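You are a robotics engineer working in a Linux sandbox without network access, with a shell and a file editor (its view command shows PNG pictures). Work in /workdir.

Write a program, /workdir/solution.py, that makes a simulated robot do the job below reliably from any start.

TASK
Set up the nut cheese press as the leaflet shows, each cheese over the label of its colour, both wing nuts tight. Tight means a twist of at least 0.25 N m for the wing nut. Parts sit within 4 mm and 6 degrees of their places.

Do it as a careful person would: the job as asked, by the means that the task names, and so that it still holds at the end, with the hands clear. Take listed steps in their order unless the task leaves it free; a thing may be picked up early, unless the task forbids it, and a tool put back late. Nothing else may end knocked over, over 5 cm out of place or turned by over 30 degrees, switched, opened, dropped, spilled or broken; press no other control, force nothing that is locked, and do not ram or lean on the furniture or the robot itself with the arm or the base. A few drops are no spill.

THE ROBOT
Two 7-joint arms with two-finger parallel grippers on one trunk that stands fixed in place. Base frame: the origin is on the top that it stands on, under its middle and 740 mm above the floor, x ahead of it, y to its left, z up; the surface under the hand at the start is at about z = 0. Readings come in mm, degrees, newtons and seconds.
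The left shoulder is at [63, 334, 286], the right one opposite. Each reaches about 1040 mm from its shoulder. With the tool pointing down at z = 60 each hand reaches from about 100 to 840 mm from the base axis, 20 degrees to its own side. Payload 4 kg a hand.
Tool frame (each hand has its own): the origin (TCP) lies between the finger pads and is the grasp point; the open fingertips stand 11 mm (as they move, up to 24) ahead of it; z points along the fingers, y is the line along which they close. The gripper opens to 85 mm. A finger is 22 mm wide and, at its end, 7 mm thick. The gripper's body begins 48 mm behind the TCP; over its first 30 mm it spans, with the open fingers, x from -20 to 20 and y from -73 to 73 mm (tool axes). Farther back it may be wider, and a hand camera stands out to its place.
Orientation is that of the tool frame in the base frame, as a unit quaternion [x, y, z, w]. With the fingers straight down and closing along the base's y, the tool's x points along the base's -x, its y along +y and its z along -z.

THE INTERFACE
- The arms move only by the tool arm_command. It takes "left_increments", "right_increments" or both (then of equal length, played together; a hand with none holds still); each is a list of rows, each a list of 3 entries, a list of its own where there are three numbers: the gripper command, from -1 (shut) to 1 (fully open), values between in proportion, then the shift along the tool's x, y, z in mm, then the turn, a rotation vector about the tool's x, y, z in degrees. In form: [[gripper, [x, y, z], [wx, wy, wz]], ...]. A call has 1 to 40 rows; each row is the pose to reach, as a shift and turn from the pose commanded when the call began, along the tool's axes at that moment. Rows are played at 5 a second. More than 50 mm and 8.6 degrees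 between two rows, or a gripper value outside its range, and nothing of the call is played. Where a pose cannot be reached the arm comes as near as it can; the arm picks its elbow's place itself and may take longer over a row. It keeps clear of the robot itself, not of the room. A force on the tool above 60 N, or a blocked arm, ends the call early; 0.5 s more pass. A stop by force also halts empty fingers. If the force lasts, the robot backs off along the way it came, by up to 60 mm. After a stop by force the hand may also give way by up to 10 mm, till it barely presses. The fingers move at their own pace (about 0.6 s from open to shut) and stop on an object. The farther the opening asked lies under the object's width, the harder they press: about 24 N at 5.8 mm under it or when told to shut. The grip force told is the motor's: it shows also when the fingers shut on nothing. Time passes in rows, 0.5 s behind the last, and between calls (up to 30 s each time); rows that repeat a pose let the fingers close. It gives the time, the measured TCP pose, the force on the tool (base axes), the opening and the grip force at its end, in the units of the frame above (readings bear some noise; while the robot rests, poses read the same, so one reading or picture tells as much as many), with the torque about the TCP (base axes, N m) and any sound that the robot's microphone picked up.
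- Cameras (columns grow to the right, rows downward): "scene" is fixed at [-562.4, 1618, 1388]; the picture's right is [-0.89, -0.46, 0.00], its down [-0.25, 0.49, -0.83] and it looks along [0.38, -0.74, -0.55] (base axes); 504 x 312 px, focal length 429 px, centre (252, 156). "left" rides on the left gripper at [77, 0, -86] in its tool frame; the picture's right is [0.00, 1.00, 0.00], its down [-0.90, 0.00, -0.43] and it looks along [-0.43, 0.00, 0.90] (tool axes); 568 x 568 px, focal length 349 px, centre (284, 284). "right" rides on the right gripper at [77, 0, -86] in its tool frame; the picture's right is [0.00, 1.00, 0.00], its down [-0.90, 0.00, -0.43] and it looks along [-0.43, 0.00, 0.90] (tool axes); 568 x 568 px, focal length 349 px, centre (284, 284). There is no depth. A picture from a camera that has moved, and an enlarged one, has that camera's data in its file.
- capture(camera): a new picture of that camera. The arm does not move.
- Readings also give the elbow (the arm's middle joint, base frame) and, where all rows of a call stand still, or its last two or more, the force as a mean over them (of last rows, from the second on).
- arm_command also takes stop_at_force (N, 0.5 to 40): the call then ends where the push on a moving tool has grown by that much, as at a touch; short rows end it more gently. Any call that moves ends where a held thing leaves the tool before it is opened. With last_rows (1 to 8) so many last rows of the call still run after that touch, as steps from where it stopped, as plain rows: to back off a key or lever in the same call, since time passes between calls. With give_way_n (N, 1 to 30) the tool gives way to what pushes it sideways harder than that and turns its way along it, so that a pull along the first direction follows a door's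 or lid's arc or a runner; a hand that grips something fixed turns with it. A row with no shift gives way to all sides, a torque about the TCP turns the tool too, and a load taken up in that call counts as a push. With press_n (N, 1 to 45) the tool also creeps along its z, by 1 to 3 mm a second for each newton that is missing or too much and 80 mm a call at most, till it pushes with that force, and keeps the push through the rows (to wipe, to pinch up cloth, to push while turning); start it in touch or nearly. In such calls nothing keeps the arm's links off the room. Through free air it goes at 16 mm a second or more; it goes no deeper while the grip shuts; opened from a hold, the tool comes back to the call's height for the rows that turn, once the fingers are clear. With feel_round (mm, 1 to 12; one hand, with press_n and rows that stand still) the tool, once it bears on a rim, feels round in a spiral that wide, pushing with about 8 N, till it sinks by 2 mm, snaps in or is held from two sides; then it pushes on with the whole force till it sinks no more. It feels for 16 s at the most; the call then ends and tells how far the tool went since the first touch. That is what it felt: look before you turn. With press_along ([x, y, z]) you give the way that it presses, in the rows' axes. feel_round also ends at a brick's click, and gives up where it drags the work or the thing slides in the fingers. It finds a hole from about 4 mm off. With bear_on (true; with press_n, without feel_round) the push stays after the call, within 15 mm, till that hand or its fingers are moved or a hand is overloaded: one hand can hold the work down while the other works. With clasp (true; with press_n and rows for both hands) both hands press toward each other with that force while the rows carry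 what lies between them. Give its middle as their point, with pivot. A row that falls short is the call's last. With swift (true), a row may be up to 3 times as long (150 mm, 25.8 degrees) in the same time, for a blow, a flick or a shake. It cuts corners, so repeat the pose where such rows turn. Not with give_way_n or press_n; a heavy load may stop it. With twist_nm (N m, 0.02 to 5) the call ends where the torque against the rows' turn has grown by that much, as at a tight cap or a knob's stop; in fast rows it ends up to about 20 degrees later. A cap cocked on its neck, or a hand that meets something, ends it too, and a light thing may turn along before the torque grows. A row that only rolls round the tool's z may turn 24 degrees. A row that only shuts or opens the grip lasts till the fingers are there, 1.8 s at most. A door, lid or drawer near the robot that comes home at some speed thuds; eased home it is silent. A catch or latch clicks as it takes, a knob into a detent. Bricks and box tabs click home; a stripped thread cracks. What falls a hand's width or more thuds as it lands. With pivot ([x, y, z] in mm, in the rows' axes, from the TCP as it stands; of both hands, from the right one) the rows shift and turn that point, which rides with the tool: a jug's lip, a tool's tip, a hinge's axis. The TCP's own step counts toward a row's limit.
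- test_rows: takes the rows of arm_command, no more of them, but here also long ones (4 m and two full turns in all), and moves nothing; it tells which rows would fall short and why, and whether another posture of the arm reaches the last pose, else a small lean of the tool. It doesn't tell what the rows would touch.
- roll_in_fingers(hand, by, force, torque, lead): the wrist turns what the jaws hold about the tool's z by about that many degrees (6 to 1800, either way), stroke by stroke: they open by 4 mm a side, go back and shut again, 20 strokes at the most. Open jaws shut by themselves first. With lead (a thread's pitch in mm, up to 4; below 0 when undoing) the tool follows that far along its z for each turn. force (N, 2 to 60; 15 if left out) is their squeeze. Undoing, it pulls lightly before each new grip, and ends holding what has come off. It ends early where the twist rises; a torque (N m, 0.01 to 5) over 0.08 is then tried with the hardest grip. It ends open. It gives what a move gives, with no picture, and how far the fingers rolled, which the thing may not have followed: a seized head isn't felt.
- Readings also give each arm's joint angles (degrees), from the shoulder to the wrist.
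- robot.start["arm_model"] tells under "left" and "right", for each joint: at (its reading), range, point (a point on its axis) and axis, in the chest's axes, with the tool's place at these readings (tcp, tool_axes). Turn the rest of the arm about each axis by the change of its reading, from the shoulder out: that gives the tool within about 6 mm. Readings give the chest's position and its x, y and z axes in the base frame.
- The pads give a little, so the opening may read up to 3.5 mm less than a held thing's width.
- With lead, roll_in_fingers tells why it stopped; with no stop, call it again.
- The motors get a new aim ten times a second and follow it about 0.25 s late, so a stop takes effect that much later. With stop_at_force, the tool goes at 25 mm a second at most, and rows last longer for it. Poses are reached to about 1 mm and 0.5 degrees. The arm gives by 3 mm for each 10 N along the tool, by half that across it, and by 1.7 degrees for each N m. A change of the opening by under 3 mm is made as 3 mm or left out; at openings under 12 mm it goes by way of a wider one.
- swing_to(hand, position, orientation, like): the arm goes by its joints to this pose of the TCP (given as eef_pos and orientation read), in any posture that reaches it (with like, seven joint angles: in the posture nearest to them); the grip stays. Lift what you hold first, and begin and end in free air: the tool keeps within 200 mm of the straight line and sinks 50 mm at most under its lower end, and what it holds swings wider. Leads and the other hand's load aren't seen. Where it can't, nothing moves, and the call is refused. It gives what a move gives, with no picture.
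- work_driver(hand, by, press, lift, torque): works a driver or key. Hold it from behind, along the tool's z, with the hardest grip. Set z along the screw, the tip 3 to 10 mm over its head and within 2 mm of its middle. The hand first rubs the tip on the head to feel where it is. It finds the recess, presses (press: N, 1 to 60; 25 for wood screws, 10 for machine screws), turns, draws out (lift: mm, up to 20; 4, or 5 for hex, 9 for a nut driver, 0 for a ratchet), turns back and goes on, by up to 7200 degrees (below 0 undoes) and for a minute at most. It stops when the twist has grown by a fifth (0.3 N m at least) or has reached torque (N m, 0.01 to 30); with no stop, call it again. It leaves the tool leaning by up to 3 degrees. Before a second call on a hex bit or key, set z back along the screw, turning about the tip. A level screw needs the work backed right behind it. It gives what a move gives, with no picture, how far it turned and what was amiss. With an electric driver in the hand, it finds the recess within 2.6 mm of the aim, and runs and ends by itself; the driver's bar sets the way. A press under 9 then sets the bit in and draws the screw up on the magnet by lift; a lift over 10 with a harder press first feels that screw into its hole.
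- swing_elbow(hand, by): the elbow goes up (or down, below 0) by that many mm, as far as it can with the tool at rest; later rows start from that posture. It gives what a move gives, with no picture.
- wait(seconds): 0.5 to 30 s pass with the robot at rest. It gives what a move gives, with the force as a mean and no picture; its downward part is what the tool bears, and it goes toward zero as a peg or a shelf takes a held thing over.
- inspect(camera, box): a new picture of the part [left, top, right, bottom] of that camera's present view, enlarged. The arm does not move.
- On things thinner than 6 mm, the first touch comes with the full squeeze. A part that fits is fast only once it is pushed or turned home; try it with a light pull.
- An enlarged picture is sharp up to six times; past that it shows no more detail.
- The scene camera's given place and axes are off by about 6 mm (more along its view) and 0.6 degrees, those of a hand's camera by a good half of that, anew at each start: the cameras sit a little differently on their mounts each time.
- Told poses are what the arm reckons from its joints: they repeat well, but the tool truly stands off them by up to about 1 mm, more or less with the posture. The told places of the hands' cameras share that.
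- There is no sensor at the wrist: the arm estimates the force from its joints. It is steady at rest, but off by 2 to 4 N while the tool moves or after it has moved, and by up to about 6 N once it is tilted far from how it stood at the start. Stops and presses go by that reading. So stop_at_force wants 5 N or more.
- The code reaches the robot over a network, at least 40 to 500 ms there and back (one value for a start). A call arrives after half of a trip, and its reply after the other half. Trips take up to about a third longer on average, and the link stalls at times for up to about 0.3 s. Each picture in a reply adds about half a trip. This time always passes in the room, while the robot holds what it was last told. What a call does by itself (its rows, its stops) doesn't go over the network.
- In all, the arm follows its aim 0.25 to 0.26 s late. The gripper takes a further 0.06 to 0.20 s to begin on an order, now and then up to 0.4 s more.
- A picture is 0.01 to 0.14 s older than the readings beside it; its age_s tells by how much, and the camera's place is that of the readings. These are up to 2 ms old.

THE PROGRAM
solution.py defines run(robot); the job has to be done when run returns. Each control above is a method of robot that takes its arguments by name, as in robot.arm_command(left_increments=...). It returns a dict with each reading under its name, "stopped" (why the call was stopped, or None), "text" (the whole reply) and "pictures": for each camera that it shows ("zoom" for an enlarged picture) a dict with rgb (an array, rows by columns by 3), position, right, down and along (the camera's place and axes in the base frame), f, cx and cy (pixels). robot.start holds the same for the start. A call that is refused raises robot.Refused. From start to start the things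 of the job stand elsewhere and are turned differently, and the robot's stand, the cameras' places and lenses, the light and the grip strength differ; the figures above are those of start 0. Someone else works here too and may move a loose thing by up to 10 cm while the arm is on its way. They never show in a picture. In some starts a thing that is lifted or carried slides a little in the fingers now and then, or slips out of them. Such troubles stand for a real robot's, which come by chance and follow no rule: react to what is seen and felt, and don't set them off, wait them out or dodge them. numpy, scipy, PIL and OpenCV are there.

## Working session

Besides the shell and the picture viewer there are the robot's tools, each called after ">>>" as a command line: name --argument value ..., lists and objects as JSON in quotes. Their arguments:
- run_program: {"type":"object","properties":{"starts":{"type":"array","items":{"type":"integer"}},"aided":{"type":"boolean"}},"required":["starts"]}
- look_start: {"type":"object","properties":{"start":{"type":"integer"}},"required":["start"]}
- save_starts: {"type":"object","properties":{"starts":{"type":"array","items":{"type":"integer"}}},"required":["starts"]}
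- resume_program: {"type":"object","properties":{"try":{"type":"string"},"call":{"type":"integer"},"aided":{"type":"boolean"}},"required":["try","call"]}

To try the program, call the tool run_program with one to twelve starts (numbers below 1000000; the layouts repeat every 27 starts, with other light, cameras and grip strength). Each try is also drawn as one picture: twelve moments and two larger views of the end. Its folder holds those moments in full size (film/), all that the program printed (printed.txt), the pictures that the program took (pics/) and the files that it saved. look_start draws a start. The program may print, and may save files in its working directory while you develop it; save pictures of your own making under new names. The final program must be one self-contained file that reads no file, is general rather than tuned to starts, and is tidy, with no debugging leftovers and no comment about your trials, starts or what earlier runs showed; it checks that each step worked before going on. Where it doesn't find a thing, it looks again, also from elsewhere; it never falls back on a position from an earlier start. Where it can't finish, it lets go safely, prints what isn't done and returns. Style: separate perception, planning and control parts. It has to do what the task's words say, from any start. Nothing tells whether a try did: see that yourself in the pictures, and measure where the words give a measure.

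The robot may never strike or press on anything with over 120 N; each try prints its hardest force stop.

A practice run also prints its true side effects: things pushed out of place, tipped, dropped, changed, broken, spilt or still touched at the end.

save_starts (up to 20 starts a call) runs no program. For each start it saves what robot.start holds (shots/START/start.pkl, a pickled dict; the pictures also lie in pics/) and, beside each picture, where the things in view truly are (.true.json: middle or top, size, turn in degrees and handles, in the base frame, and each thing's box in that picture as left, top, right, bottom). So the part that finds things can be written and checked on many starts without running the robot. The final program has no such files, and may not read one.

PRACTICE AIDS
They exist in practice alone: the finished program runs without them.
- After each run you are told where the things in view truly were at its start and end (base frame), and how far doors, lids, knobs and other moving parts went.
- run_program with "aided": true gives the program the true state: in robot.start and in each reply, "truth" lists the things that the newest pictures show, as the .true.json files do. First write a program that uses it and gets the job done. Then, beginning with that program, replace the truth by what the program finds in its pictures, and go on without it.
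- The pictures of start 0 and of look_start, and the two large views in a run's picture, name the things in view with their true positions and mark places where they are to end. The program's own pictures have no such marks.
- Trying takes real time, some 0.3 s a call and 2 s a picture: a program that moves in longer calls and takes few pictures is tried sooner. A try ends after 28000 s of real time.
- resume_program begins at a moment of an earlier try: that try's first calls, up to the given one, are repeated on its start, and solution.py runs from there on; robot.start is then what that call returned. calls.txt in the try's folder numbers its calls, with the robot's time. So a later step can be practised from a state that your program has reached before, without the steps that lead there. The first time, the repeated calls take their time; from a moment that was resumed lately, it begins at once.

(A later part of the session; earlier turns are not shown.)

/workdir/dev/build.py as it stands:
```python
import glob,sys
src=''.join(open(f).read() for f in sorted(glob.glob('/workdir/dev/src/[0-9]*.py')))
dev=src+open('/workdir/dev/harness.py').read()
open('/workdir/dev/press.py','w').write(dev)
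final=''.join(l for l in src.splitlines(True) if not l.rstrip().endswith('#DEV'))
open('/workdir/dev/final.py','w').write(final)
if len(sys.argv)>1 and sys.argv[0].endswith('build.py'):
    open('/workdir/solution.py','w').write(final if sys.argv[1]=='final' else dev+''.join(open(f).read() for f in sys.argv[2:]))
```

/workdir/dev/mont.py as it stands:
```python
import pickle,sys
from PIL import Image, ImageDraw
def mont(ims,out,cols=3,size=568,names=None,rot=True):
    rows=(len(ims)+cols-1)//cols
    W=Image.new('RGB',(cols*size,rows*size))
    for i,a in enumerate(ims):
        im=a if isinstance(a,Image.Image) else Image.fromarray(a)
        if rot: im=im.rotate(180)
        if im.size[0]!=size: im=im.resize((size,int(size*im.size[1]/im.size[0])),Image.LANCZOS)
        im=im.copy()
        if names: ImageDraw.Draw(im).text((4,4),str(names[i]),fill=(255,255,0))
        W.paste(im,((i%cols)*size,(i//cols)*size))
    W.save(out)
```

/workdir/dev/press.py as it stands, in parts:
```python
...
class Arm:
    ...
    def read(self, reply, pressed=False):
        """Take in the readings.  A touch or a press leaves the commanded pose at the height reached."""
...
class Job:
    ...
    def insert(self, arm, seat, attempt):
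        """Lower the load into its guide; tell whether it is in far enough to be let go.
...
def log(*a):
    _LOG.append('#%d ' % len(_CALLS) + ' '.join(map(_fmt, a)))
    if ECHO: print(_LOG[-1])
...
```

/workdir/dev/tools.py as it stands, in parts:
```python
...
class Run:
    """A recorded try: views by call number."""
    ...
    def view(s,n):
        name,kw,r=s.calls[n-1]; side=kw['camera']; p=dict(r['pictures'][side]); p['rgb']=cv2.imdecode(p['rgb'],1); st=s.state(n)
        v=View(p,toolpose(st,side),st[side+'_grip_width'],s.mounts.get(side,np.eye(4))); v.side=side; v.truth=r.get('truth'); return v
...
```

```bash
cd /workdir; cat dev/src/4_search.py; cat dev/tools.py
```

```text
def overhead(views, xs, ys, height, colour):
    """The views laid on a level plane and summed up, as four maps: the two parts of the edge normal
    at twice its angle, the likeness to the colour, and how many views show the spot."""
    plane = grid(xs, ys, [height]).reshape(len(xs), len(ys), 3)
    maps = np.zeros((4, len(xs), len(ys)), np.float32)
    for view in views:
        pixels = view.project(plane)
        blur = max(0.6, 0.5 * (xs[1] - xs[0]) * view.focal / (view.eye[2] - height))
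        rgb = sample(cv2.GaussianBlur(view.rgb, (0, 0), blur), pixels)
        gx, gy = (cv2.Sobel(rgb, -1, 1 - dy, dy, scale=1 / 8) for dy in (1, 0))
        xx, xy, yy = (np.einsum('ijk,ijk->ij', a, b) / 3 for a, b in ((gx, gx), (gx, gy), (gy, gy)))
        norm = xx + yy + (2 + 0.025 * rgb[..., 1]) ** 2
        shown = cv2.erode(sample(view.clear, pixels), np.ones((3, 3), np.uint8))
        maps += shown * np.array([(xx - yy) / norm, 2 * xy / norm, likeness(sample(view.tints, pixels), colour),
                                  np.ones_like(norm)])
    return maps


def thinned(points, count):
    return points[np.unique(np.linspace(0, len(points) - 1, count).astype(int))]


def search(shape, views, area, rests):
    """Yield likely poses of the shape in one of the `rests` over the area (a pair of corners), the best first."""
    cell = np.clip(shape.radius / 20, 1.25, 4)
    rim = int(np.linalg.norm(shape.skin, axis=1).max() / cell) + 2
    xs, ys = (np.arange(low - rim * cell, high + rim * cell, cell) for low, high in np.transpose(area))
    maps = functools.lru_cache(None)(lambda level: overhead(views, xs, ys, level * 2 * cell, shape.colour))

    def maps_at(point):
        i, j = rim + np.round(point[:2] / cell).astype(int)
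        return maps(round(point[2] / 2 / cell))[:, i:i + len(xs) - 2 * rim, j:j + len(ys) - 2 * rim]

    def score(pose, edges):
        flat = unit(edges[:, 3:] @ pose[:2, :3].T)
        weights = evenly(flat)
        match, cover = 0, 0.4 * float(weights.sum())
        for point, (x, y), weight in zip(apply(pose, edges[:, :3]), flat.tolist(), weights.tolist()):
            cos, sin, _, shown = maps_at(point)
            match, cover = match + weight * (y * y - x * x) * cos - weight * 2 * x * y * sin, cover + weight * shown
        alike, shown = sum(maps_at(point)[2:] for point in apply(pose, thinned(shape.paint, 10)))
        return match / cover * (0.15 + alike / (shown + 2))

    poses, best, which = [], 0, 0
    for rest in rests:
        above = rest[:3, 3] + 1000 * UP
        points, tangents = shape.edges(apply(inverse(rest), above))
        seen = unhidden(apply(rest, points), above, [Thing('', shape, rest)]) & (np.abs(tangents @ rest[2, :3]) < 0.9)
        edges = thinned(np.hstack([points, tangents])[seen], 48)
        period = shape.symmetry if abs(rest[2, 2]) > 0.9 else 360
        for yaw in np.arange(0, period or 1, np.degrees(1.5 * cell / shape.radius)):
            poses.append(rigid(turn=yaw * UP) @ rest)
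            scores = score(poses[-1], edges)
            best, which = np.maximum(best, scores), np.where(scores > best, len(poses) - 1, which)
    while best.max() > 0.08:
        i, j = np.unravel_index(np.argmax(best), best.shape)
        log('   peak', best[i, j], xs[rim + i], ys[rim + j])  #DEV
        yield shifted(poses[which[i, j]], (xs[rim + i], ys[rim + j], 0))
        cv2.circle(best, (int(j), int(i)), int(14 / cell), 0, -1)


def candidates(name, shape, views, area, rests, others, count):
    """The likeliest things of the shape that lie on the free counter, clear of the others."""
    guesses = (Thing(name, shape, pose) for pose in search(shape, views, area, rests))
    return itertools.islice((guess for guess in guesses
                             if on_counter(guess) and not any(overlap(guess, other) for other in others)), count)


def tipped(thing):
    return lean_of(thing.pose) > 35


def unhandy(thing):
    """Whether the thing has to be stood up before it can be put in; a cheese must go into its mould straight."""
    return tipped(thing) or (thing.shape is CHEESE and lean_of(thing.pose) > 8)


def sunk_in(thing, mould):
    """Whether the thing is so far down in the mould that no finger gets at it."""
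    x, y, z = apply(inverse(mould.pose), thing.middle)
    return np.hypot(x, y) < 8 and z < MOULD.height - 12


def slant_of(thing):
    """By how much the thing leans from the nearest way in which it can rest."""
    return min((lean_of(thing.pose) - lean_of(rest) for rest in thing.shape.rests), key=abs)


def freedom_of(thing):
    """How far a thing that was seen before may be off, as it rests on its support."""
    shows_turn = thing.shape.symmetry or 20 < lean_of(thing.pose) < 160
    turn = 25 if thing.shape is NUT else 250 / thing.shape.radius
    return leeway((2.5, 2.5, 0), (0, 0, turn if shows_turn else 0))


def settled(guess, views, others, freedom, guesses=None):
    """The guess fitted again and again, as long as its fit grows."""
    best = fitted(guess, views, others, freedom, guesses)
    for _ in range(2):
        if 0.25 < best.fit < 0.6:
            best = max(best, fitted(best, views, others, freedom), key=lambda thing: thing.fit)
    return best


def overlap(thing, other):
    """Whether the two would take up the same room."""
    first, second = sorted((thing, other), key=lambda t: t.shape.radius)
    skin = first.shape.skin[::5]
    local = apply(inverse(second.pose) @ first.pose, np.vstack([skin, (skin + first.shape.middle) / 2]))
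    inside = np.all((local > second.shape.low + 3) & (local < second.shape.high - 3), axis=1)
    if second.shape is SLAB:
        inside &= local[:, 2] < 16
    elif not second.shape.symmetry:
        inside &= np.hypot(*local[:, :2].T) < second.shape.radius - 3
    return inside.mean() > 0.1


def same(thing, other):
    """Whether the thing is only the other seen again: in the same place, or a cheese of the same colour."""
    alike = thing.shape is other.shape is CHEESE and np.linalg.norm(thing.tint - other.tint) < 0.18
    return alike or overlap(thing, other)


def calibrate(views, shapes, area):
    """The camera's true seat on the hand, from views of a tray with three things of each of the shapes."""
    on_tray = [rigid(TRAY_FLOOR * UP)]
    things = [thing for shape in shapes for thing in candidates('', shape, views, area, on_tray, [], 3)]
    refine(things, views, [], leeway((3, 3, 0)), (7, 5, 4, 3, 2, 1.5), leeway((1.5, 1.5, 4), 0.3))
    things = [thing for thing in things if thing.fit > 0.3]
    refine(things, views, [], leeway((1, 1, 0)), (2, 1.5, 1, 1), leeway((0.7, 0.7, 2), 0.15))
    log('mount', views[0].mount[:3, 3], turn_of(views[0].mount), [round(t.fit, 2) for t in things])  #DEV
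    return views[0].mount


def read_labels(slab, views, others):
    """The tints of the three labels on the slab's side, in the order of SLOTS; None if they don't show."""
    for side in (-1, 1):
        patches = [apply(slab.pose, grid(slot + np.array([-19, -17, 17, 19]), [52 * side], (9, 12, 15)))
                   for slot in SLOTS]
        tints = [tints_at(patch, views, [slab, *others]) for patch in patches]
        if min(map(len, tints)) >= 6:
            tints = np.array([np.median(tint, axis=0) for tint in tints])
            if np.ptp(tints, axis=0).max() > 0.25:
                return tints
    return None


def matched(cheeses, labels):
    """The cheeses in the order of the labels that are nearest to their tints."""
    _, order = linear_sum_assignment([[((label - cheese.tint) ** 2).sum() for cheese in cheeses] for label in labels])
    return [cheeses[k] for k in order]


class Terrain:
    """A map of the heights of the things on the counter and of what stands behind and beside them."""
    CELL, CORNER, SIZE = 1.5, np.array([0.0, -780.0]), (540, 1000)

    def __init__(self, things):
        x, y = np.indices(self.SIZE) * self.CELL + self.CORNER[:, None, None]
        leaflet = np.clip((x - 528) * np.tan(np.radians(60)), 0, 280) * ((y > -262) & (y < 200))
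        jars = 150 * (np.hypot(x - 665, np.maximum(y + 490, 0)) < 63)
        kitchen_roll, cloth, wall = 240 * (np.hypot(x - 660, y - 370) < 70), 40 * (y < -565), 300 * (x > 720)
        self.heights = np.max([leaflet, jars, kitchen_roll, cloth, wall], axis=0).astype(np.float32)
        for thing in things:
            points = apply(thing.pose, thing.shape.fine_skin)
            np.maximum.at(self.heights, self.cells(points), points[:, 2])
        self.widened = {}

    def cells(self, points):
        return tuple(np.clip((points[:, :2] - self.CORNER) / self.CELL + 0.5, 0, np.array(self.SIZE) - 1).astype(int).T)

    def rise(self, points, margin):
        """How far the points would have to rise to clear all that stands within `margin` of them."""
        if margin not in self.widened:
            self.widened[margin] = cv2.dilate(self.heights, disc(2 * round(margin / self.CELL) + 1))
        return (self.widened[margin][self.cells(points)] - points[:, 2]).max()


ROOM = Terrain([])


def on_counter(thing):
    """Whether the thing is on the free counter; the leaflet behind it bears drawings of all the parts."""
    return ROOM.rise(np.array([thing.middle * (1, 1, 0)]), 0) < 12


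class Scene:
    """What is known of the things on the counter.  `press` lists the slab and the parts that sit on it."""

    def __init__(self):
        self.fixtures, self.things, self.press = [], [], []

    def all(self, shape):
        return [thing for thing in self.things if thing.shape is shape]

    def besides(self, *things):
        return [other for other in self.things if other not in things]

    def neighbours(self, part):
        """The loose things that stand close enough to the part to hinder the fingers, the nearest first."""
        skin = cKDTree(apply(part.pose, part.shape.skin)[:, :2])
        gaps = {other: skin.query(apply(other.pose, other.shape.skin)[:, :2])[0].min()
                for other in self.besides(part, *self.press)}
        return sorted((other for other in gaps if gaps[other] < 45), key=gaps.get)

    def terrain(self, *without):
        return Terrain(self.fixtures + self.besides(*without))

    def floor_at(self, point):
        on_tray = any(thing.shape is TRAY and thing.contains([[*point[:2], 2]])[0] for thing in self.fixtures)
        return TRAY_FLOOR if on_tray else 0.0

    def add_tray(self, views, area, with_rails):
        for tray in candidates('tray', TRAY, views, area, [np.eye(4)], [], 1):
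            tray = settled(tray, views, [], freedom_of(tray))
            log('tray', tray.fit, tray.pose[:3, 3], bearing(tray.pose[:3, 0]))  #DEV
            self.fixtures.append(tray)
            if with_rails:
                facing_away = rigid(tray.pose[:3, 3], wrapped(bearing(tray.pose[:3, 0]), 180) * UP)
                self.fixtures.append(Thing('rails', RAILS, facing_away))

    def find(self, name, shape, count, views, area, others):
        """Up to `count` things of the shape that stand upright in the area, clear of the others."""
        heights = (4, 12, 20) if shape is BAR else (0,) if shape is SLAB else (TRAY_FLOOR,)
        found = []
        for guess in candidates(name, shape, views, area, [rigid(z * UP) for z in heights], others, count + 5):
            if sum(thing.credit > 0.58 for thing in found) == count:
                break
            if shape is BAR:
                trial = settled(guess, views, others, leeway((4, 4, 4), (18, 4, 2), guess.pose[:3, :3]))
            else:
                guess.pose[2, 3] = self.floor_at(guess.middle)
                trial = settled(guess, views, others, freedom_of(guess))
            log('find', name, trial.fit, trial.pose[:3, 3], turn_of(trial.pose), trial.credit)  #DEV
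            rivals = [thing for thing in found if overlap(trial, thing)]
            if trial.credit > max([GOOD_FIT] + [rival.credit for rival in rivals]):
                found = [thing for thing in found if thing not in rivals] + [trial]
        return sorted(found, key=lambda thing: -thing.credit)[:count]

    def at_rest(self, guess, views, others):
        """The guess fitted as it lies flat on what is under it or, if that fits better, askew.

        It has to fit far better askew if there is nothing for it to lean on.
        """
        terrain, shape = Terrain(self.fixtures + others), guess.shape

        def rise(pose, margin=0):
            return terrain.rise(apply(pose, shape.skin), margin)

        def laid_flat(thing):
            pose = nudged(thing.pose, 0, unit(righting(thing.pose)) * slant_of(thing), shape.middle)
            thing = Thing(thing.name, shape, shifted(pose, rise(pose) * UP))
            return fitted(thing, views, others, freedom_of(thing))

        slants = [(0, 0, -sink, *axis) for axis in ring(18, 0, 6) for sink in (0, 8)]
        askew = settled(guess, views, others, leeway(3, 9), slants)
        flat = max(map(laid_flat, (guess, askew)), key=lambda thing: thing.credit)
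        propped = askew.middle[2] + rise(askew.pose) < flat.middle[2] + rise(flat.pose, 4.5) + 1
        supported = -5 < rise(askew.pose) < 12 or askew.credit > 0.6
        log('fallen', guess.name, guess.middle, askew.credit, askew.middle, lean_of(askew.pose), supported, 'flat', flat.credit, flat.middle, propped)  #DEV
        return askew if supported and askew.credit > flat.credit + (0.04 if propped else 0.15) else flat

    def find_fallen(self, name, shape, views, area, others):
        """A list of the one thing of the shape, if any, that lies in the area: upright, askew or tipped over,
        on the counter or on other things."""
        doubles = [other for other in others if other.shape is shape or {other.shape, shape} == {CHEESE, PLUNGER}]
        tops = {round(apply(part.pose, part.shape.height * UP)[2]) for part in self.press[1:]}
        found = []
        for levels, rest in itertools.product(([2], [12, 23, 32, *tops]), shape.rests):
            guesses = list(candidates(name, shape, views, area, [shifted(rest, z * UP) for z in levels], doubles, 36))
            guesses[2:] = sorted(guesses[2:], key=lambda guess: -fitted(guess, views, others, leeway(3, 9), []).credit)
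            for guess in guesses[:4]:
                trial = self.at_rest(guess, views, others)
                if trial.credit > GOOD_FIT and not any(same(trial, double) for double in doubles):
                    found.append(trial)
            if any(thing.credit > 0.65 for thing in found):
                break
        return sorted(found, key=lambda thing: thing.credit)[-1:]

    def discover(self, name, shape, count, views, area, thorough):
        """Add things of the shape till there are `count`; tell whether there are."""
        if len(self.all(shape)) < count:
            self.things += self.find(name, shape, count - len(self.all(shape)), views, area, self.things)
        for _ in range(thorough * (count - len(self.all(shape)))):
            self.things += self.find_fallen(name, shape, views, area, self.things)
        return len(self.all(shape)) == count

    def move(self, thing, pose):
        """Set a thing's pose; the press moves as a whole, but does not turn with a nut."""
        motion = rigid((pose - thing.pose)[:3, 3]) if thing.shape is NUT else pose @ inverse(thing.pose)
        for other in self.press * (thing in self.press):
            other.pose = motion @ other.pose
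        thing.pose = pose

    def follow(self, thing, views, trust=0):
        """Correct the pose of a thing that is about where it was, unless it seems off by less than `trust`;
        tell whether it is there.  One that was leaning may have settled since."""
        others = self.besides(thing)
        if abs(slant_of(thing)) > 4:
            seen = fitted(thing, views, others, leeway((1.5, 1.5, 0.7), 3), [])
            if seen.fit <= GOOD_FIT:
                seen = self.at_rest(thing, views, others)
        else:
            seen = fitted(thing, views, others, freedom_of(thing))
        log('follow', thing.name, seen.fit, seen.pose[:3, 3], seen.pose[:3, 3] - thing.pose[:3, 3], truth_gap(seen), bearing(seen.pose[:3, 0]))  #DEV
        if seen.fit > GOOD_FIT and np.linalg.norm(seen.middle - thing.middle) >= trust:
            self.move(thing, seen.pose)
        return seen.fit > GOOD_FIT

    def follow_rod(self, view):
        """Correct the place of the nearer rod, with the other kept on its line; tell whether the view shows it."""
        slab = self.press[0]
        place = min(RODS, key=lambda x: np.linalg.norm(apply(slab.pose, (x, 0, 0)) - view.eye))
        rod = Thing('rod', ROD, slab.pose @ rigid((place, 0, 0)))
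        seen = fitted(rod, [view], self.besides(slab), leeway((1.5, 1.5, 0)))
        log('rod', seen.fit, (seen.pose - rod.pose)[:3, 3], seen.pose[:3, 3])  #DEV
        if seen.fit > 0.35:
            along, across, _ = apply(inverse(rod.pose), seen.pose[:3, 3])
            turn = np.degrees(across / (2 * place))
            self.move(slab, nudged(slab.pose, along * slab.pose[:3, 0], turn * UP, (-place, 0, 0)))
        return seen.fit > 0.35

    def in_plain_view(self, thing, pose, view, share):
        """Whether the view would show the thing at this pose from above, with that share of its edges."""
        ghost = Thing(thing.name, thing.shape, pose)
        shown = len(visible_edges(ghost, view, self.besides(thing))[0]) / len(thing.shape.edges(1000 * UP)[0])
        return shown > share and unit(view.eye - ghost.middle)[2] > 0.5

    def strays(self, view):
        """The loose things that the view should show plainly, but doesn't."""
        strays = []
        for thing in self.besides(*self.press):
            others, ghost = self.besides(thing), Thing(thing.name, thing.shape, thing.pose)
            large = thing.shape.radius > 20 * view.pixel_size(thing.middle)
            if large and self.in_plain_view(thing, thing.pose, view, 0.4):
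                refine([ghost], [view], others, freedom_of(thing), (4, 2.5, 1.5, 1))
                if ghost.fit < 0.3 and fitted(thing, [view], others, freedom_of(thing)).fit < 0.3:
                    strays.append(thing)
                    log('stray', thing.name, ghost.fit, truth_gap(thing))  #DEV
        return strays

    def seek(self, thing, views, area):
        """Find a thing anew in the area; tell whether it is there."""
        if thing in self.press:
            found = self.find(thing.name, thing.shape, 1, views, area, self.besides(*self.press))
        else:
            found = self.find_fallen(thing.name, thing.shape, views, area, self.besides(thing))
        for seen in found:
            log('sought', thing.name, seen.fit, seen.middle, lean_of(seen.pose), truth_gap(seen))  #DEV
            turned_round = thing.shape.symmetry and seen.pose[:3, 0] @ thing.pose[:3, 0] < 0
            self.move(thing, seen.pose @ rigid(turn=180 * bool(turned_round) * UP))
        return bool(found)

    def sits(self, part, pose, views):
        """Whether the views show the part at this pose."""
        views = [view for view in views if self.in_plain_view(part, pose, view, 0.28)]
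        if not views:
            return False
        seen = fitted(Thing(part.name, part.shape, pose), views, self.besides(part), leeway(1.5, (1.5, 1.5, 1)))
        off = (seen.pose - pose)[:3, 3]
        log('check', part.name, seen.fit, off, lean_of(seen.pose), truth_gap(seen))  #DEV
        return seen.fit > 0.5 and np.hypot(*off[:2]) < 3.5 and abs(off[2]) < 2.8 and lean_of(seen.pose) < 5
import glob, pickle, sys, numpy as np, cv2, os
from scipy.spatial.transform import Rotation as Rot
sys.path.insert(0,'/workdir/dev')
import build
from press import *
import press
from mont import mont
np.set_printoptions(precision=2,suppress=True,linewidth=200)
def toolpose(rep,side):
    T=np.eye(4); T[:3,:3]=Rot.from_quat(rep[side+'_orientation']).as_matrix(); T[:3,3]=rep[side+'_eef_pos']; return T
def side_of(pic,rep): return min(('left','right'),key=lambda s:np.linalg.norm(np.array(rep[s+'_eef_pos'])-pic['position']))
def load(path,mounts=None):
    out={}
    for n,pic,rep in pickle.load(open(path,'rb')):
        s=side_of(pic,rep); v=View(pic,toolpose(rep,s),rep[s+'_grip_width'],mounts[s] if mounts else np.eye(4)); v.side=s; v.rep=rep; out[n]=v
    return out
def draw(view,things,others=(),scale=2,crop=None,hand=False,size=None):
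    im=view.rgb.astype(np.uint8); o=np.zeros(2)
    if crop is not None:
        u=view.project(np.asarray(crop[0],float)); h=int(crop[1]/view.pixel_size(crop[0])*view.focal/view.focal); o=np.round(u-h); 
        im=cv2.getRectSubPix(im,(2*h,2*h),tuple((o+h-.5).tolist())); scale=(size or 600)/(2*h)
    im=cv2.resize(im,None,fx=scale,fy=scale,interpolation=cv2.INTER_CUBIC)
    for t in things:
        P,_=visible_edges(t,view,[x for x in list(things)+list(others) if x is not t])
        for u in (view.project(apply(t.pose,P))-o)*scale-.5: cv2.circle(im,tuple(np.round(u*16).astype(int).tolist()),16,(0,255,0) if t.shape.colour!='cheese' else (255,0,255),-1,cv2.LINE_AA,4)
    if hand:
        for s in view.hand.shape.solids:
            L=apply(view.to_camera,apply(view.hand.pose,s.skin(4))); L=L[L[:,2]>20]
            if len(L)>2: cv2.polylines(im,[cv2.convexHull(((view.to_pixels(L)-o)*scale).astype(np.int32))],True,(255,255,0),1)
    return im
M15={'left':rigid([-0.51,-1.15,0.4],[0.04,-0.32,0.1]),'right':rigid([-0.52,-0.31,5.18],[-0.06,0.23,-0.11])}
KIND={'slab':SLAB,'pan':PAN,'plate':PLATE,'mould':MOULD,'nut cheese':CHEESE,'plunger':PLUNGER,'bar':BAR,'spring':SPRING}
def true_things(truth):
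    out=[]
    for t in truth:
        sh=[v for k,v in KIND.items() if k in t['name']]
        if not sh: continue
        z=t['foot_top_z'][0]
        th=Thing(t['name'],sh[0],rigid((*t['centre'][:2],z),(0,0,t['yaw']))); th.true=t; out.append(th)
    return out
MF=(1.5,1.5,4,.3,.3,.3)
import re
class Run:
    """A recorded try: views by call number."""
    def __init__(s,name):
        s.dir='/workdir/runs/'+name; s.start,s.calls=pickle.load(open(s.dir+'/calls.pkl','rb')); s.log=open(s.dir+'/log.txt').read().split('\n')
        s.mounts={}
        for side,l in zip(('left','right'),[l for l in s.log if ' mount ' in l]):
            a=re.findall(r'\[([^\]]*)\]',l); s.mounts[side]=rigid(*[np.array(x.split(),float) for x in a[:2]])
    def state(s,n):
        for k in range(n-1,-1,-1):
            if 'left_eef_pos' in s.calls[k][2]: return s.calls[k][2]
        return s.start
    def view(s,n):
        name,kw,r=s.calls[n-1]; side=kw['camera']; p=dict(r['pictures'][side]); p['rgb']=cv2.imdecode(p['rgb'],1); st=s.state(n)
        v=View(p,toolpose(st,side),st[side+'_grip_width'],s.mounts.get(side,np.eye(4))); v.side=side; v.truth=r.get('truth'); return v
    def looks(s): return [k+1 for k,c in enumerate(s.calls) if c[0]=='capture']
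def _scene(s,n):
    if not hasattr(s,'states'): s.states=pickle.load(open(s.dir+'/states.pkl','rb'))
    st=s.states[n]; sc=Scene()
    def un(p):
        t=Thing(p[0],getattr(press,p[1]),p[2].copy()); t.fit,t.tint=p[3:]; return t
    sc.things=[un(p) for p in st['things']]; sc.fixtures=[un(p) for p in st['fixtures']]; sc.press=[sc.things[k] for k in st['press']]
    sc.arms=st['arms']; sc.labels=st['labels']
    sc.load=next((sc.things[a['load']] for a in st['arms'].values() if a['load'] is not None),None)
    return sc
Run.scene=_scene
```

```bash
cd /workdir; cat > /tmp/sp.py <<'E'
import glob,re
for d in sorted(glob.glob('runs/03[5-9]*')+glob.glob('runs/04*')):
    try: L=open(d+'/log.txt').read().split('\n')
    except: continue
    seq=[];on=False
    for l in L:
        if '=====' in l:
            if seq: print(d[5:], ' '.join(seq))
            seq=[]; on='spring' in l
        if not on: continue
        if ' seat spring' in l:
            a=re.findall(r'\[([^\]]*)\]',l); seq.append('S%.0f'%(43+float(a[0].split()[2])))
        elif ' held spring' in l:
            a=re.findall(r'\[([^\]]*)\]',l); t=[float(x) for x in a[1].split()]; seq.append('h%.0f'%((t[0]**2+t[1]**2)**.5))
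        elif ' check spring' in l: seq.append('c'+l.split()[3])
        elif 'feel_round' in l: seq.append('FEEL')
        elif 'MISHAP' in l: seq.append('M')
        elif 'thud' in l: seq.append('thud')
E
python /tmp/sp.py | cut -c1-150; grep -n "^SPRING\|^ROD\|^BAR_SEAT" -A3 dev/src/2_shapes.py
```

```text
037_start100 h1 S40 c0.65
037_start100 h0 S42 c0.71
037_start101 h1 S43 c0.63
037_start101 h1 S42 c0.65
037_start102 h0 S42 c0.64
037_start102 h1 S42 c0.63
037_start103 h6 h1 S43 c0.63
037_start103 h2 S43 c0.62
037_start104 h1 S43 c0.68
037_start104 h0 S41 c0.70
037_start105 M h1 M h1 h0 h1 S41 c0.67
037_start105 h1 S7 h1 S43 c0.63
037_start106 h1 S43 c0.64
037_start106 h1 S43 c0.71
037_start107 h1 S41 c0.71
037_start107 h2 S7 h7 S17 c0.72
037_start108 h1 S42 c0.68
037_start108 h0 S41 c0.73
037_start109 h0 S41 c0.70
037_start109 h0 S41 c0.67
037_start110 h1 S41 c0.68
037_start110 h0 S41 c0.63
037_start111 h1 S42 c0.66
037_start111 h1 S42 c0.70
039_start112 h1 S42 c0.56
039_start112 h0 S42 c0.65
039_start113 h1 S42 c0.67
039_start113 h0 S41 c0.72
039_start114 h0 S42 c0.71
039_start114 h0 S42 c0.66
039_start115 h0 S42 c0.64
039_start115 h0 S41 c0.58
039_start116 h1 S42 c0.65
039_start116 h0 S41 c0.62
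039_start117 h0 S42 c0.57
039_start117 h6 h1 S39 c0.54
039_start118 h0 S41 c0.66
039_start118 h0 S41 c0.58
039_start119 M h2 S43 c0.70
039_start119 h2 S42 c0.64
039_start120 h0 S42 c0.72
039_start120 h0 S41 c0.76
039_start121 h2 S42 c0.61
039_start121 h1 S42 c0.55
039_start122 h0 S41 c0.58
039_start122 h2 S41 c0.67
039_start123 h1 S41 c0.67
039_start123 h0 S43 c0.72
041_start124 h0 S42 c0.69
041_start124 h1 S41 c0.74
041_start125 h1 S42 c0.62
041_start125 h0 S41 c0.69
041_start126 h0 S42 c0.71
041_start126 h2 S5 h1 h1 S43 c0.67
041_start127 h1 S41 c0.73
041_start127 h2 S43 c0.65
041_start128 M c0.04 h0 h0 S13 h9 S17 c0.71
041_start128 h1 S42 c0.58
041_start129 h5 h2 S39 c0.70
041_start129 h0 S4 h1 S7 h1 S6 h8 S10 FEEL c0.66
041_start130 h0 S41 c0.71
041_start130 h1 S41 c0.67
041_start131 h0 S42 c0.70
041_start131 h0 S42 c0.71
041_start132 h0 S42 c0.65
041_start132 h1 S43 c0.70
041_start133 h1 S16 h17 S28 c0.67
041_start133 h0 S43 c0.67
041_start134 h1 S41 c0.68
041_start134 h0 S43 c0.58
042_start135 h0 S16 h8 S43 c0.65
042_start136 M c0.10 h0 S42 c0.75
042_start136 h0 S42 c0.74
042_start137 h0 S42 c0.65
042_start137 h1 S42 c0.68
042_start138 h0 S41 c0.65
042_start138 h0 S43 c0.67
042_start139 h1 S42 c0.62
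042_start139 h1 S42 c0.69
042_start140 h1 S42 c0.70
042_start140 h0 S41 c0.69
042_start141 h0 S40 c0.69
042_start141 h0 S41 c0.68
042_start142 h0 S43 c0.63
042_start142 h1 S42 c0.59
042_start143 h0 S39 c0.68
042_start143 h0 S42 c0.69
042_start144 h1 S40 c0.68
042_start144 h5 h0 S41 c0.59
042_start145 h0 S41 c0.67
042_start145 h0 S40 c0.65
042_start146 h1 S40 c0.71
042_start146 h2 S42 c0.68
153:RODS = (-116.0, 116.0)          # along the slab
154:ROD_TOP, BAR_SEAT = 155.5, 101.3
155-TRAY_FLOOR = 4.0
156-
157-TRAY = Shape(
--
167:ROD = Shape(
168-    [Solid([(0, 120), (4, 120), (4, 154), (3, ROD_TOP), (0, ROD_TOP)], edges=[2, 3], walls=[1])],
169-    'grey', ring(1.5, ROD_TOP))
170-PAN = Shape(
--
191:SPRING = Shape(
192-    [Solid([(4.9, 1), (8, 1), (8, 28.4), (4.9, 28.4)], edges=[1, 2, 3], walls=[1])],
193-    'red', ring(6.5, 28.4), falls=[90])
194-NUT = Shape(
```

```bash
cd /workdir; cat /tmp/v2.py; grep -v "peak\| find \|[0-9] fallen " runs/041_start133/log.txt | awk '/===== spring/{c++} c==1' | head -30 | cut -c1-200; grep -n "def as_held" -A32 dev/src/3_perception.py
```

```text
import sys; sys.path.insert(0,'/workdir/dev')
from tools import *
ims=[]
for a in sys.argv[1:]:
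    r,n=a.split(':'); v=Run(r).view(int(n)); im=v.rgb.astype(np.uint8).copy(); cv2.putText(im,a,(5,25),0,.8,(255,255,0),2); ims.append(im)
while len(ims)>3 and len(ims)%3: ims.append(0*ims[0])
im=np.vstack([np.hstack(ims[k:k+3]) for k in range(0,len(ims),3)])
cv2.imwrite('/tmp/m.png',im[...,::-1])
#189 ===== spring
#189 grasp spring 59.15 [433.87 -69.67  30.96 210.    -0.     0.  ]
#190    r t=452.7 n=12 [434.2 -70.   90.8 209.9  -0.1   0.1] e [ 0.33 -0.33 -0.16] [-0.1  0.1 -0.1] w 30.10 0.10 F [-1.   0.  -1.6] Tz 0.09 sw 20 q7 20 
#191 elbow 6.56
#192 follow spring 0.73 [433.8  -70.14   0.  ] [-0.07 -0.47  0.  ]  0.00
#193    r t=456.7 n=1 [433.7 -70.6  56.9 209.9  -0.1  -0. ] e [ 0.04 -0.38 -0.02] [-0.1 -0.  -0.2] w 30.10 0.00 F [-2.  -0.4  0.7] Tz 0.06 sw 6 q7 6 
#194    r t=458.8 n=6 [434.2 -69.8  30.6 209.9  -0.1  -0. ] e [ 0.44 -0.04 -0.38] [-0.1 -0.  -0.2] w 30.10 0.10 F [-1.3  0.4  1.3] Tz 0.17 sw 6 q7 7 stop_at_force
#195    r t=460.2 n=1 [434.2 -69.7  30.9 209.9  -0.1  -0. ] e [ 0.44  0.06 -0.08] [-0.1 -0.  -0.2] w 16.00 10.60 F [-1.4  0.5  1.7] Tz 0.15 sw 6 q7 7 
#196    r t=463.8 n=8 [ 340.8 -149.6  211.4  195.1   -0.1    0.1] e [-0.48 -0.2  -0.03] [-0.   0.1  0.3] w 16.00 10.30 F [ 0.3  0.9 -1. ] Tz 0.17 sw 3 q7 -13 
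#197 held spring 0.53 [-0.34 -0.34  2.93] [-0.66  1.14 -0.  ] 
#197 rod 0.66 [0.37 0.57 0.  ] [ 345.78 -135.38    0.  ]
#198    r t=466.8 n=1 [ 348.  -134.7  206.6  195.1   -0.3    0.2] e [0.41 0.45 0.24] [-0.1  0.2  0.3] w 16.00 10.20 F [-1.1 -1.9 -0.6] Tz 0.30 sw 4 q7 -14 
#199    r t=467.9 n=1 [ 346.2 -135.3  194.1  195.1   -0.1    0.2] e [-0.56  0.41  0.02] [-0.   0.2  0.3] w 16.00 10.20 F [ 0.1 -0.3 -0.6] Tz 0.18 sw 4 q7 -13 
#199 entry [  0.98  -0.03 -43.27] -75.18
#200    r t=470.2 n=10 [ 348.  -135.4  175.4  195.1   -0.3    0.2] e [ 0.25  0.35 26.59] [-0.1  0.2  0.3] w 15.70 10.10 F [-1.  -0.7 -1.3] Tz 0.16 sw 4 q7 -12 stop_at_force stopped in row 7 (right han
#200 seat spring [ -0.83   0.13 -26.57] [-1.  -0.7 -1.3]
#201 held spring 0.43 [-1.93 -1.78 11.22] [-0.5  16.61  0.21] 
#202    r t=477.1 n=4 [ 348.9 -135.2  173.9  195.1   -0.     0.3] e [-4.32  2.5  14.55] [0.1 0.3 0.3] w 15.70 9.90 F [ 0.6  1.1 -1.1] Tz 0.15 sw 4 q7 -12 stop_at_force stopped in row 2 (right hand): t
#202 seat spring [  4.68  -2.32 -14.57] [ 0.6  1.1 -1.1]
#203    r t=479.0 n=4 [ 348.5 -135.9  228.7  195.2   -0.     0.3] e [-0.4 -0.7 -0.2] [0.  0.  0.1] w 26.20 0.00 F [-0.6 -1.6 -1.4] Tz 0.11 sw 3 q7 -14 
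#204 check spring 0.67 [-0.81  0.19 -0.46] 0.86 
251:def as_held(part, view, others):
252-    """The part as the picture shows it between the fingers.
253-
254-    It may have slid down or swung; failing that it may have rolled or, if it is the pan, slid along its length.
255-    """
256-    def guess(along, roll, swing, slide):
257-        turn = axes @ (roll, swing, 0)
258-        middle = apply(rigid(pad, turn), part.middle - pad + along * part.pose[:3, 0] - slide * UP)
259-        return (*middle - part.middle, *turn)
260-
261-    axes, pad = view.hand.pose[:3, :3], apply(view.hand.pose, 19 * UP)
262-    sideways, twist = {BAR: (0.5, 0.5), NUT: (0.15, 3)}.get(part.shape, (0.15, 0))
263-    swings, slides = (0, 7, -7, 14, -14), (0, 3.5, 7, 10.5, 14)
264-    rare = grid(spread(45, 5), [0], [0], slides[:3]) if part.shape is PAN else grid([0], swings[1:], swings, slides)
265-    for loose, ways in enumerate((grid([0], [0], swings, slides), rare)):
266-        freedom = leeway((0.8, sideways + loose, 1.5), (2 * loose, 1, twist), axes)
267-        guesses = list(itertools.starmap(guess, ways))
268-        if part.shape is CHEESE:
269-            seen = fitted(fitted(part, [view.despeckled()], others, freedom, guesses), [view], others, freedom / 3, [])
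270-        else:
271-            seen = fitted(part, [view], others, freedom, guesses)
272-        if seen.fit > (0.57 if part.shape is PAN else GOOD_FIT):
273-            break
274-    if part.shape is BAR:       # the pads keep it square, whatever slight twist the picture shows
275-        twist = wrapped(bearing(seen.pose[:3, 0] @ axes), 180)
276-        seen.pose = nudged(seen.pose, 0, -twist * axes[:, 2], apply(inverse(seen.pose), view.eye))
277-    return seen
278-
279-
```

```bash
cd /workdir; cat > /tmp/v3.py <<'E'
import sys; sys.path.insert(0,'/workdir/dev')
from tools import *
ims=[]
for a in sys.argv[1:]:
    r,n=a.split(':'); R=Run(r); v=R.view(int(n)); sc=R.scene(int(n)+1) if int(n)+1 in (R.scene(int(n)) and R.states) else R.scene(int(n))
    im=v.rgb.astype(np.uint8)[215:395,194:374].copy(); im=cv2.resize(im,None,fx=3,fy=3,interpolation=cv2.INTER_CUBIC)
    cv2.putText(im,a,(5,25),0,.8,(255,255,0),2); ims.append(im)
while len(ims)>3 and len(ims)%3: ims.append(0*ims[0])
im=np.vstack([np.hstack(ims[k:k+3]) for k in range(0,len(ims),3)])
cv2.imwrite('/tmp/m.png',im[...,::-1])
E
sed -i 's/\[215:395,194:374\]/[290:470,194:374]/' /tmp/v3.py; python /tmp/v3.py 042_start135:210 042_start135:212 042_start135:216 041_start133:197 041_start133:201 042_start135:200
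```

```text
(no output)
```

View /tmp/m.png

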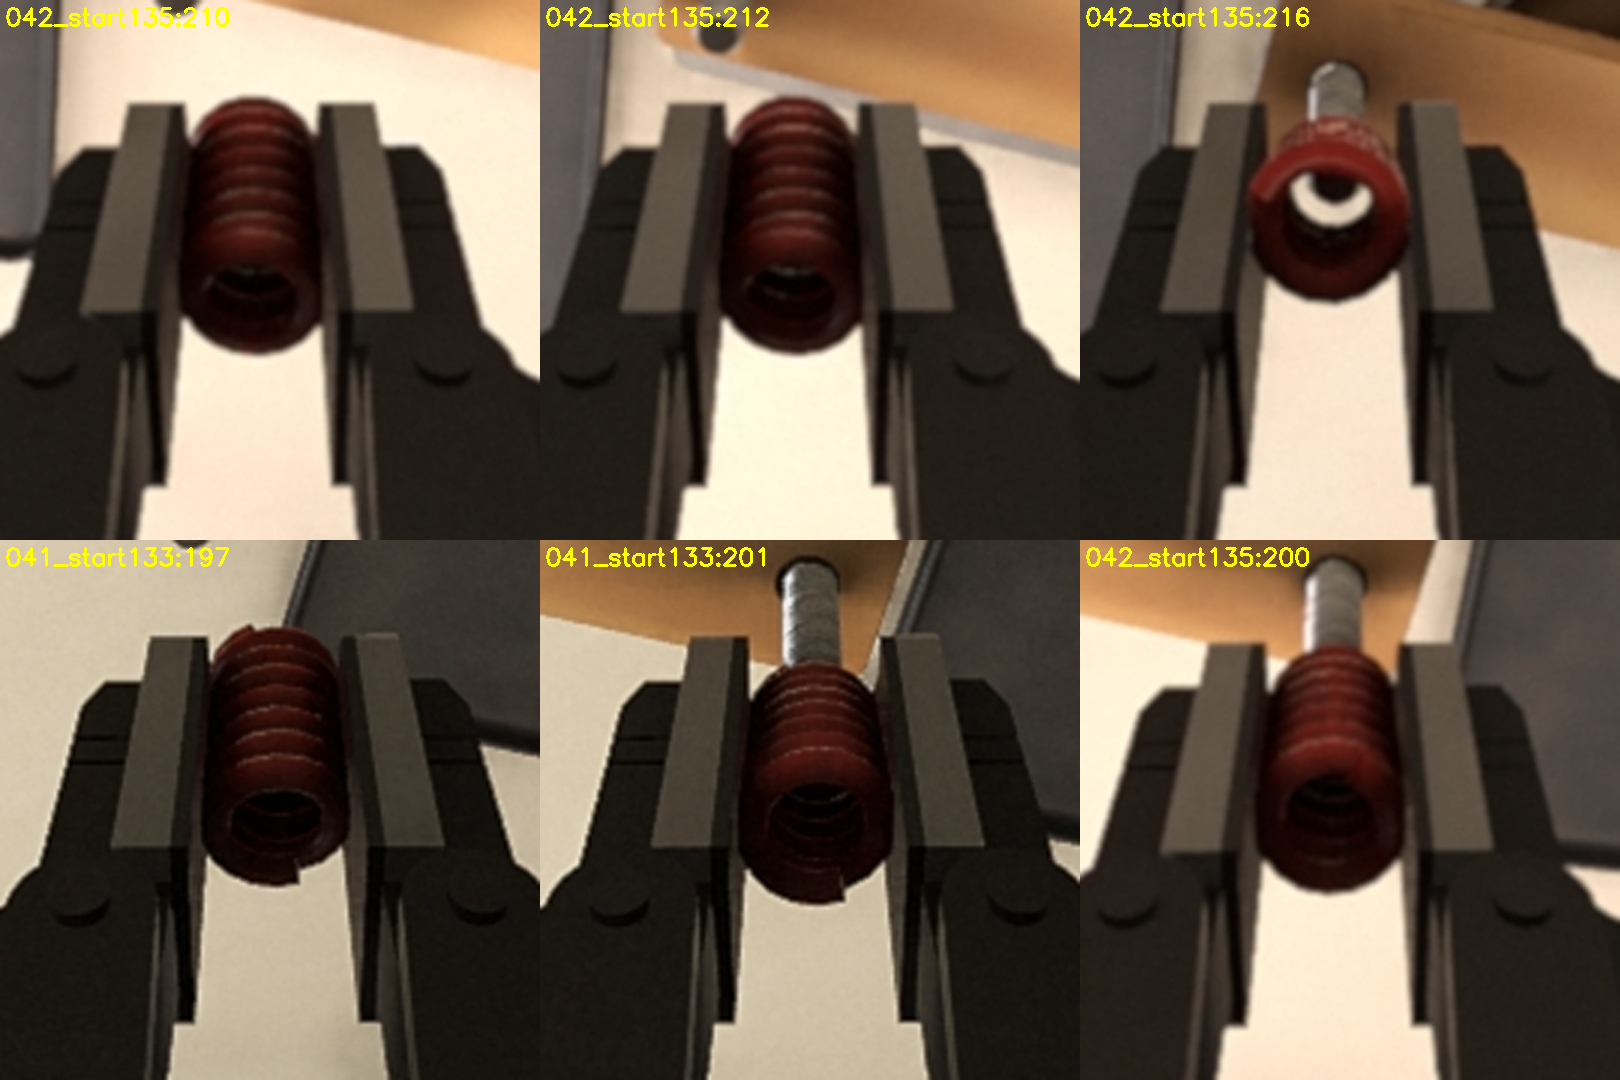

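```bash
cd /workdir; sed -n 1,250p dev/src/3_perception.py
```

```text
# ==================================================================================== perception

class Thing:
    """A shape at a pose.  `fit` tells how well pictures bore it out and `tint` in what colour they showed it;
    `credit` is the fit, counted the less the less there was to see."""

    def __init__(self, name, shape, pose):
        self.name, self.shape, self.pose = name, shape, pose
        self.fit, self.credit, self.tint = 0.0, 0.0, np.zeros(2)

    @property
    def middle(self):
        return apply(self.pose, self.shape.middle)

    def contains(self, points):
        return self.shape.contains(apply(inverse(self.pose), points))


def sample(image, pixels, interpolation=cv2.INTER_LINEAR):
    """The image's values at a two-dimensional array of pixel places; zero outside."""
    return cv2.remap(image, (pixels - 0.5).astype(np.float32), None, interpolation)


def slopes_of(rgb):
    smooth = cv2.GaussianBlur(rgb, (0, 0), 0.7)
    return [cv2.Sobel(smooth, -1, dx, 1 - dx, scale=1 / 8) for dx in (1, 0)]


def disc(size):
    return cv2.getStructuringElement(cv2.MORPH_ELLIPSE, (size, size))


class View:
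    """A picture from a hand camera.  `mount` is the camera's true pose in the frame of its told pose."""

    def __init__(self, picture, tool, opening, mount):
        self.rgb = picture['rgb'].astype(np.float32)
        self.focal, self.centre = picture['f'], np.array([picture['cx'], picture['cy']])
        self.told = np.eye(4)
        axes = np.column_stack([picture['right'], picture['down'], picture['along']])
        self.told[:3, :3], self.told[:3, 3] = Rotation.from_matrix(axes).as_matrix(), picture['position']
        self.hand = Thing('hand', hand_shape(round(opening)), tool)
        self.set_mount(mount)
        self.slopes = slopes_of(self.rgb)
        self.grain = (1.2 + 0.012 * cv2.GaussianBlur(self.rgb.mean(2), (0, 0), 3)) ** 2

    def set_mount(self, mount):
        self.mount, self.camera = mount, self.told @ mount
        self.to_camera, self.eye = inverse(self.camera), self.camera[:3, 3]

    def despeckled(self):
        """A copy in which small dark specks, such as herbs in a cheese, make no edges."""
        view = copy.copy(self)
        view.slopes = slopes_of(cv2.morphologyEx(self.rgb, cv2.MORPH_CLOSE, disc(9)))
        return view

    def to_pixels(self, local):
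        return self.centre + self.focal * local[..., :2] / np.maximum(local[..., 2:], 1)

    def project(self, points):
        return self.to_pixels(apply(self.to_camera, points))

    def normals(self, points, tangents):
        along = unit(self.project(points + 0.1 * tangents) - self.project(points))
        return np.column_stack([-along[:, 1], along[:, 0]])

    def in_frame(self, points, border=4):
        pixels = self.project(points)
        return np.all((pixels > border) & (pixels < np.array(self.rgb.shape[1::-1]) - border), axis=-1)

    def pixel_size(self, point):
        return np.linalg.norm(point - self.eye) / self.focal

    def clear(self):
        """A mask of the pixels that the hand does not cover."""
        mask = np.ones(self.rgb.shape[:2], np.float32)
        for solid in self.hand.shape.solids:
            local = apply(self.to_camera @ self.hand.pose, solid.skin(6.0))
            local = local[local[:, 2] > 20]
            if len(local) > 2:
                cv2.fillConvexPoly(mask, cv2.convexHull(self.to_pixels(local).astype(np.int32)), 0)
        return cv2.erode(mask, np.ones((9, 9), np.uint8))

    def tints(self):
        """For each pixel log(red / green) and log(green / blue), with the picture's colour cast taken out."""
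        smooth = cv2.GaussianBlur(self.rgb, (0, 0), 1.0)
        tints = -np.diff(np.log(smooth + 6), axis=2)
        plain = (self.clear > 0) & (smooth.min(2) > 30) & (smooth.max(2) < 245) & (np.abs(tints).max(2) < 0.3)
        cast = np.median(tints[plain], axis=0) if plain.any() else 0
        return (tints - cast) * (smooth.min(2, keepdims=True) < 225)

    def nearest_edges(self, pixels, normals, window):
        """Along each normal: the distance to the likeliest edge, and how clear that edge is (0 to 1)."""
        steps = spread(np.ceil(2 * window + 1), 0.5)
        places = pixels[:, None] + steps[:, None] * normals[:, None]
        gx, gy = (sample(slope, places, cv2.INTER_CUBIC) for slope in self.slopes)
        nx, ny = normals.T[..., None, None]
        across, along = ((gx * nx + gy * ny) ** 2).mean(2), ((gx * ny - gy * nx) ** 2).mean(2)
        clarity = np.maximum(across - 2 * along, 0) / (across + along + sample(self.grain, places) + 1e-3)
        strength = np.sqrt(across)
        peak = (strength >= np.roll(strength, 1, 1)) & (strength > np.roll(strength, -1, 1))
        peak[:, [0, -1]] = False
        best = np.argmax(peak * clarity * np.sqrt(strength) * np.exp(-0.5 * (steps / window) ** 2), axis=1)
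        rows, best = np.arange(len(pixels)), np.clip(best, 1, len(steps) - 2)
        before, top, after = (strength[rows, best + k] for k in (-1, 0, 1))
        fraction = np.clip(0.5 * (after - before) / np.maximum(2 * top - before - after, 1e-6), -0.5, 0.5)
        return steps[best] + 0.5 * fraction, (peak * clarity)[rows, best]


RAY_STEPS = np.concatenate([[0.9, 1.6, 2.5, 3.6], np.arange(5, 60, 2.0), np.arange(60, 260, 3.5)])


def unhidden(points, eye, things):
    """Which of the points none of the things hides from the eye."""
    free = np.ones(len(points), bool)
    distance = np.linalg.norm(eye - points, axis=1)
    steps = np.minimum(RAY_STEPS, distance[:, None] - 45)
    rays = points[:, None] + steps[..., None] * unit(eye - points)[:, None]
    low, high = rays.min((0, 1), initial=np.inf), rays.max((0, 1), initial=-np.inf)
    for thing in things:
        corners = apply(thing.pose, grid(*zip(thing.shape.low, thing.shape.high)))
        if np.all(corners.max(0) > low) and np.all(corners.min(0) < high):
            free[free] = ~thing.contains(rays[free].reshape(-1, 3)).reshape(-1, len(RAY_STEPS)).any(1)
    return free


def visible_edges(thing, view, others):
    """The points and tangents of the thing's edges that the view should show, in the thing's frame."""
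    points, tangents = thing.shape.edges(apply(inverse(thing.pose), view.eye))
    world = apply(thing.pose, points)
    seen = view.in_frame(world)
    seen[seen] = unhidden(world[seen], view.eye, [thing, view.hand, *others])
    return points[seen], tangents[seen]


def edge_gaps(thing, view, points, tangents, window):
    """For each edge point: its gap to the picture's edge, that edge's clarity, and how the gap answers
    to a shift and turn of the thing and to a shift and turn of the camera."""
    world = apply(thing.pose, points)
    pixels, normals = view.project(world), view.normals(world, tangents @ thing.pose[:3, :3].T)
    gap, clarity = view.nearest_edges(pixels, normals, window)
    shift = np.column_stack([((view.project(world + 0.1 * axis) - pixels) * normals).sum(1) / 0.1
                             for axis in np.eye(3)])
    axes = view.camera[:3, :3]
    of_thing = np.hstack([shift, np.radians(np.cross(world - thing.middle, shift))])
    of_camera = -np.hstack([shift @ axes, np.radians(np.cross(world - view.eye, shift)) @ axes])
    return gap, clarity, of_thing, of_camera


TINTS = {'grey': [(0, 0)], 'blue': [(-0.36, -0.35)], 'wood': [(0.24, 0.35)], 'red': [(0.8, 0.05)],
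         'cheese': [(-0.13, 0.47), (0.01, 0.13), (0.45, 0.6)]}


def likeness(tints, colour):
    """How near the tints lie to the named colour, from 0 to 1."""
    return np.max([np.exp(-0.5 * ((tints - tint) ** 2).sum(-1) / (0.13 + 0.15 * np.hypot(*tint)) ** 2)
                   for tint in TINTS[colour]], axis=0)


def tints_at(points, views, things):
    """The tints that the views show at those of the points that the things leave in sight."""
    tints = [np.zeros((0, 2))]
    for view in views:
        seen = points[view.in_frame(points) & unhidden(points, view.eye, [view.hand, *things])]
        if len(seen):
            tints.append(sample(view.tints, view.project(seen)[None])[0])
    return np.vstack(tints)


def evenly(directions, sharpness=2):
    """Weights with which each direction counts the same, however many edge points share it."""
    return 1 / ((directions @ directions.T) ** sharpness).sum(1)


def leeway(shift=0.0, turn=0.0, axes=np.eye(3)):
    """How far a pose may be off: shifts along three axes and turns about them, as a matrix."""
    return block_diag(axes * shift, axes * turn)


def refine(things, views, others, freedom, windows, mount_freedom=leeway()):
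    """Move the things, within their freedom, till their edges lie on those in the pictures; set their fits.

    Edges are sought within each of the `windows` (pixels) in turn.  With `mount_freedom` the camera's
    seat on the hand is corrected too.
    """
    scale = block_diag(*[freedom] * len(things), mount_freedom)
    poses, mounts = [thing.pose for thing in things], [view.mount for view in views]
    sights = [(k, view, *visible_edges(thing, view, [other for other in (*things, *others) if other is not thing]))
              for k, thing in enumerate(things) for view in views]
    sights = [sight for sight in sights if len(sight[2]) > 8]
    for thing in things:
        thing.fit = thing.credit = 0.0
    if not sights:
        return
    owner = np.concatenate([np.full(len(points), k) for k, _, points, _ in sights])
    share = np.concatenate([np.full(len(points), min(1, 60 / len(points))) for _, _, points, _ in sights])
    state = np.zeros(len(scale))
    for window in windows:
        found = [edge_gaps(things[k], view, points, tangents, window) for k, view, points, tangents in sights]
        gap, clarity, of_thing, of_camera = map(np.concatenate, zip(*found))
        slope = np.hstack([of_thing * (owner == k)[:, None] for k in range(len(things))] + [of_camera]) @ scale
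        step = np.zeros(len(scale))
        for _ in range(4):
            weight = share * clarity / (1 + ((gap - slope @ step) / (0.6 * window)) ** 2)
            normal = slope.T @ (slope * weight[:, None]) + np.eye(len(scale))
            step = np.linalg.solve(normal, slope.T @ (weight * gap) - state)
        state += step
        *moves, seat = (scale @ state).reshape(-1, 2, 3)
        for thing, pose, move in zip(things, poses, moves):
            thing.pose = nudged(pose, *move, thing.shape.middle)
        for view, mount in zip(views, mounts):
            view.set_mount(mount @ rigid(*seat))
    agreement = clarity * np.exp(-0.5 * ((gap - slope @ step) / 1.2) ** 2)
    for k in np.unique(owner):
        thing, own = things[k], owner == k
        tints = tints_at(apply(thing.pose, thing.shape.paint), views, [*things, *others])
        colour = min(1, 0.3 + 1.4 * likeness(tints, thing.shape.colour).mean()) if len(tints) else 1
        thing.tint = np.median(tints, axis=0) if len(tints) else thing.tint
        thing.fit = colour * agreement[own].mean()
        thing.credit = thing.fit
        if thing.shape is NUT:      # seen from above its wings match any straight rim
            thing.credit = colour * np.average(agreement[own], weights=evenly(unit(of_thing[own, :3]), 8))
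        thing.credit *= min(1, 0.4 + 0.6 * own.sum() / len(thing.shape.edges(1000 * UP)[0]))


GOOD_FIT = 0.42


def fitted(thing, views, others, freedom, guesses=None):
    """A copy of the thing, refined from its pose and, unless that fits well, from other guesses.

    A guess is a shift and a turn; left out, they are the steps to the bounds of the freedom.
    """
    if guesses is None:
        guesses = [sign * step for step in freedom.T if step.any() for sign in (1, -1)]
    window = max(3, 2 / min(view.pixel_size(thing.middle) for view in views))
    best = None
    for step in [np.zeros(6), *guesses]:
        trial = Thing(thing.name, thing.shape, nudged(thing.pose, *np.reshape(step, (2, 3)), thing.shape.middle))
        refine([trial], views, others, freedom, np.geomspace(window, 1.5, 4))
        refine([trial], views, others, freedom / 3, (1.2, 1))
        if best is None or trial.fit > best.fit + 0.02:
            best = trial
        if best.fit > 0.7 and thing.shape is not BAR:
            break
    return best
```

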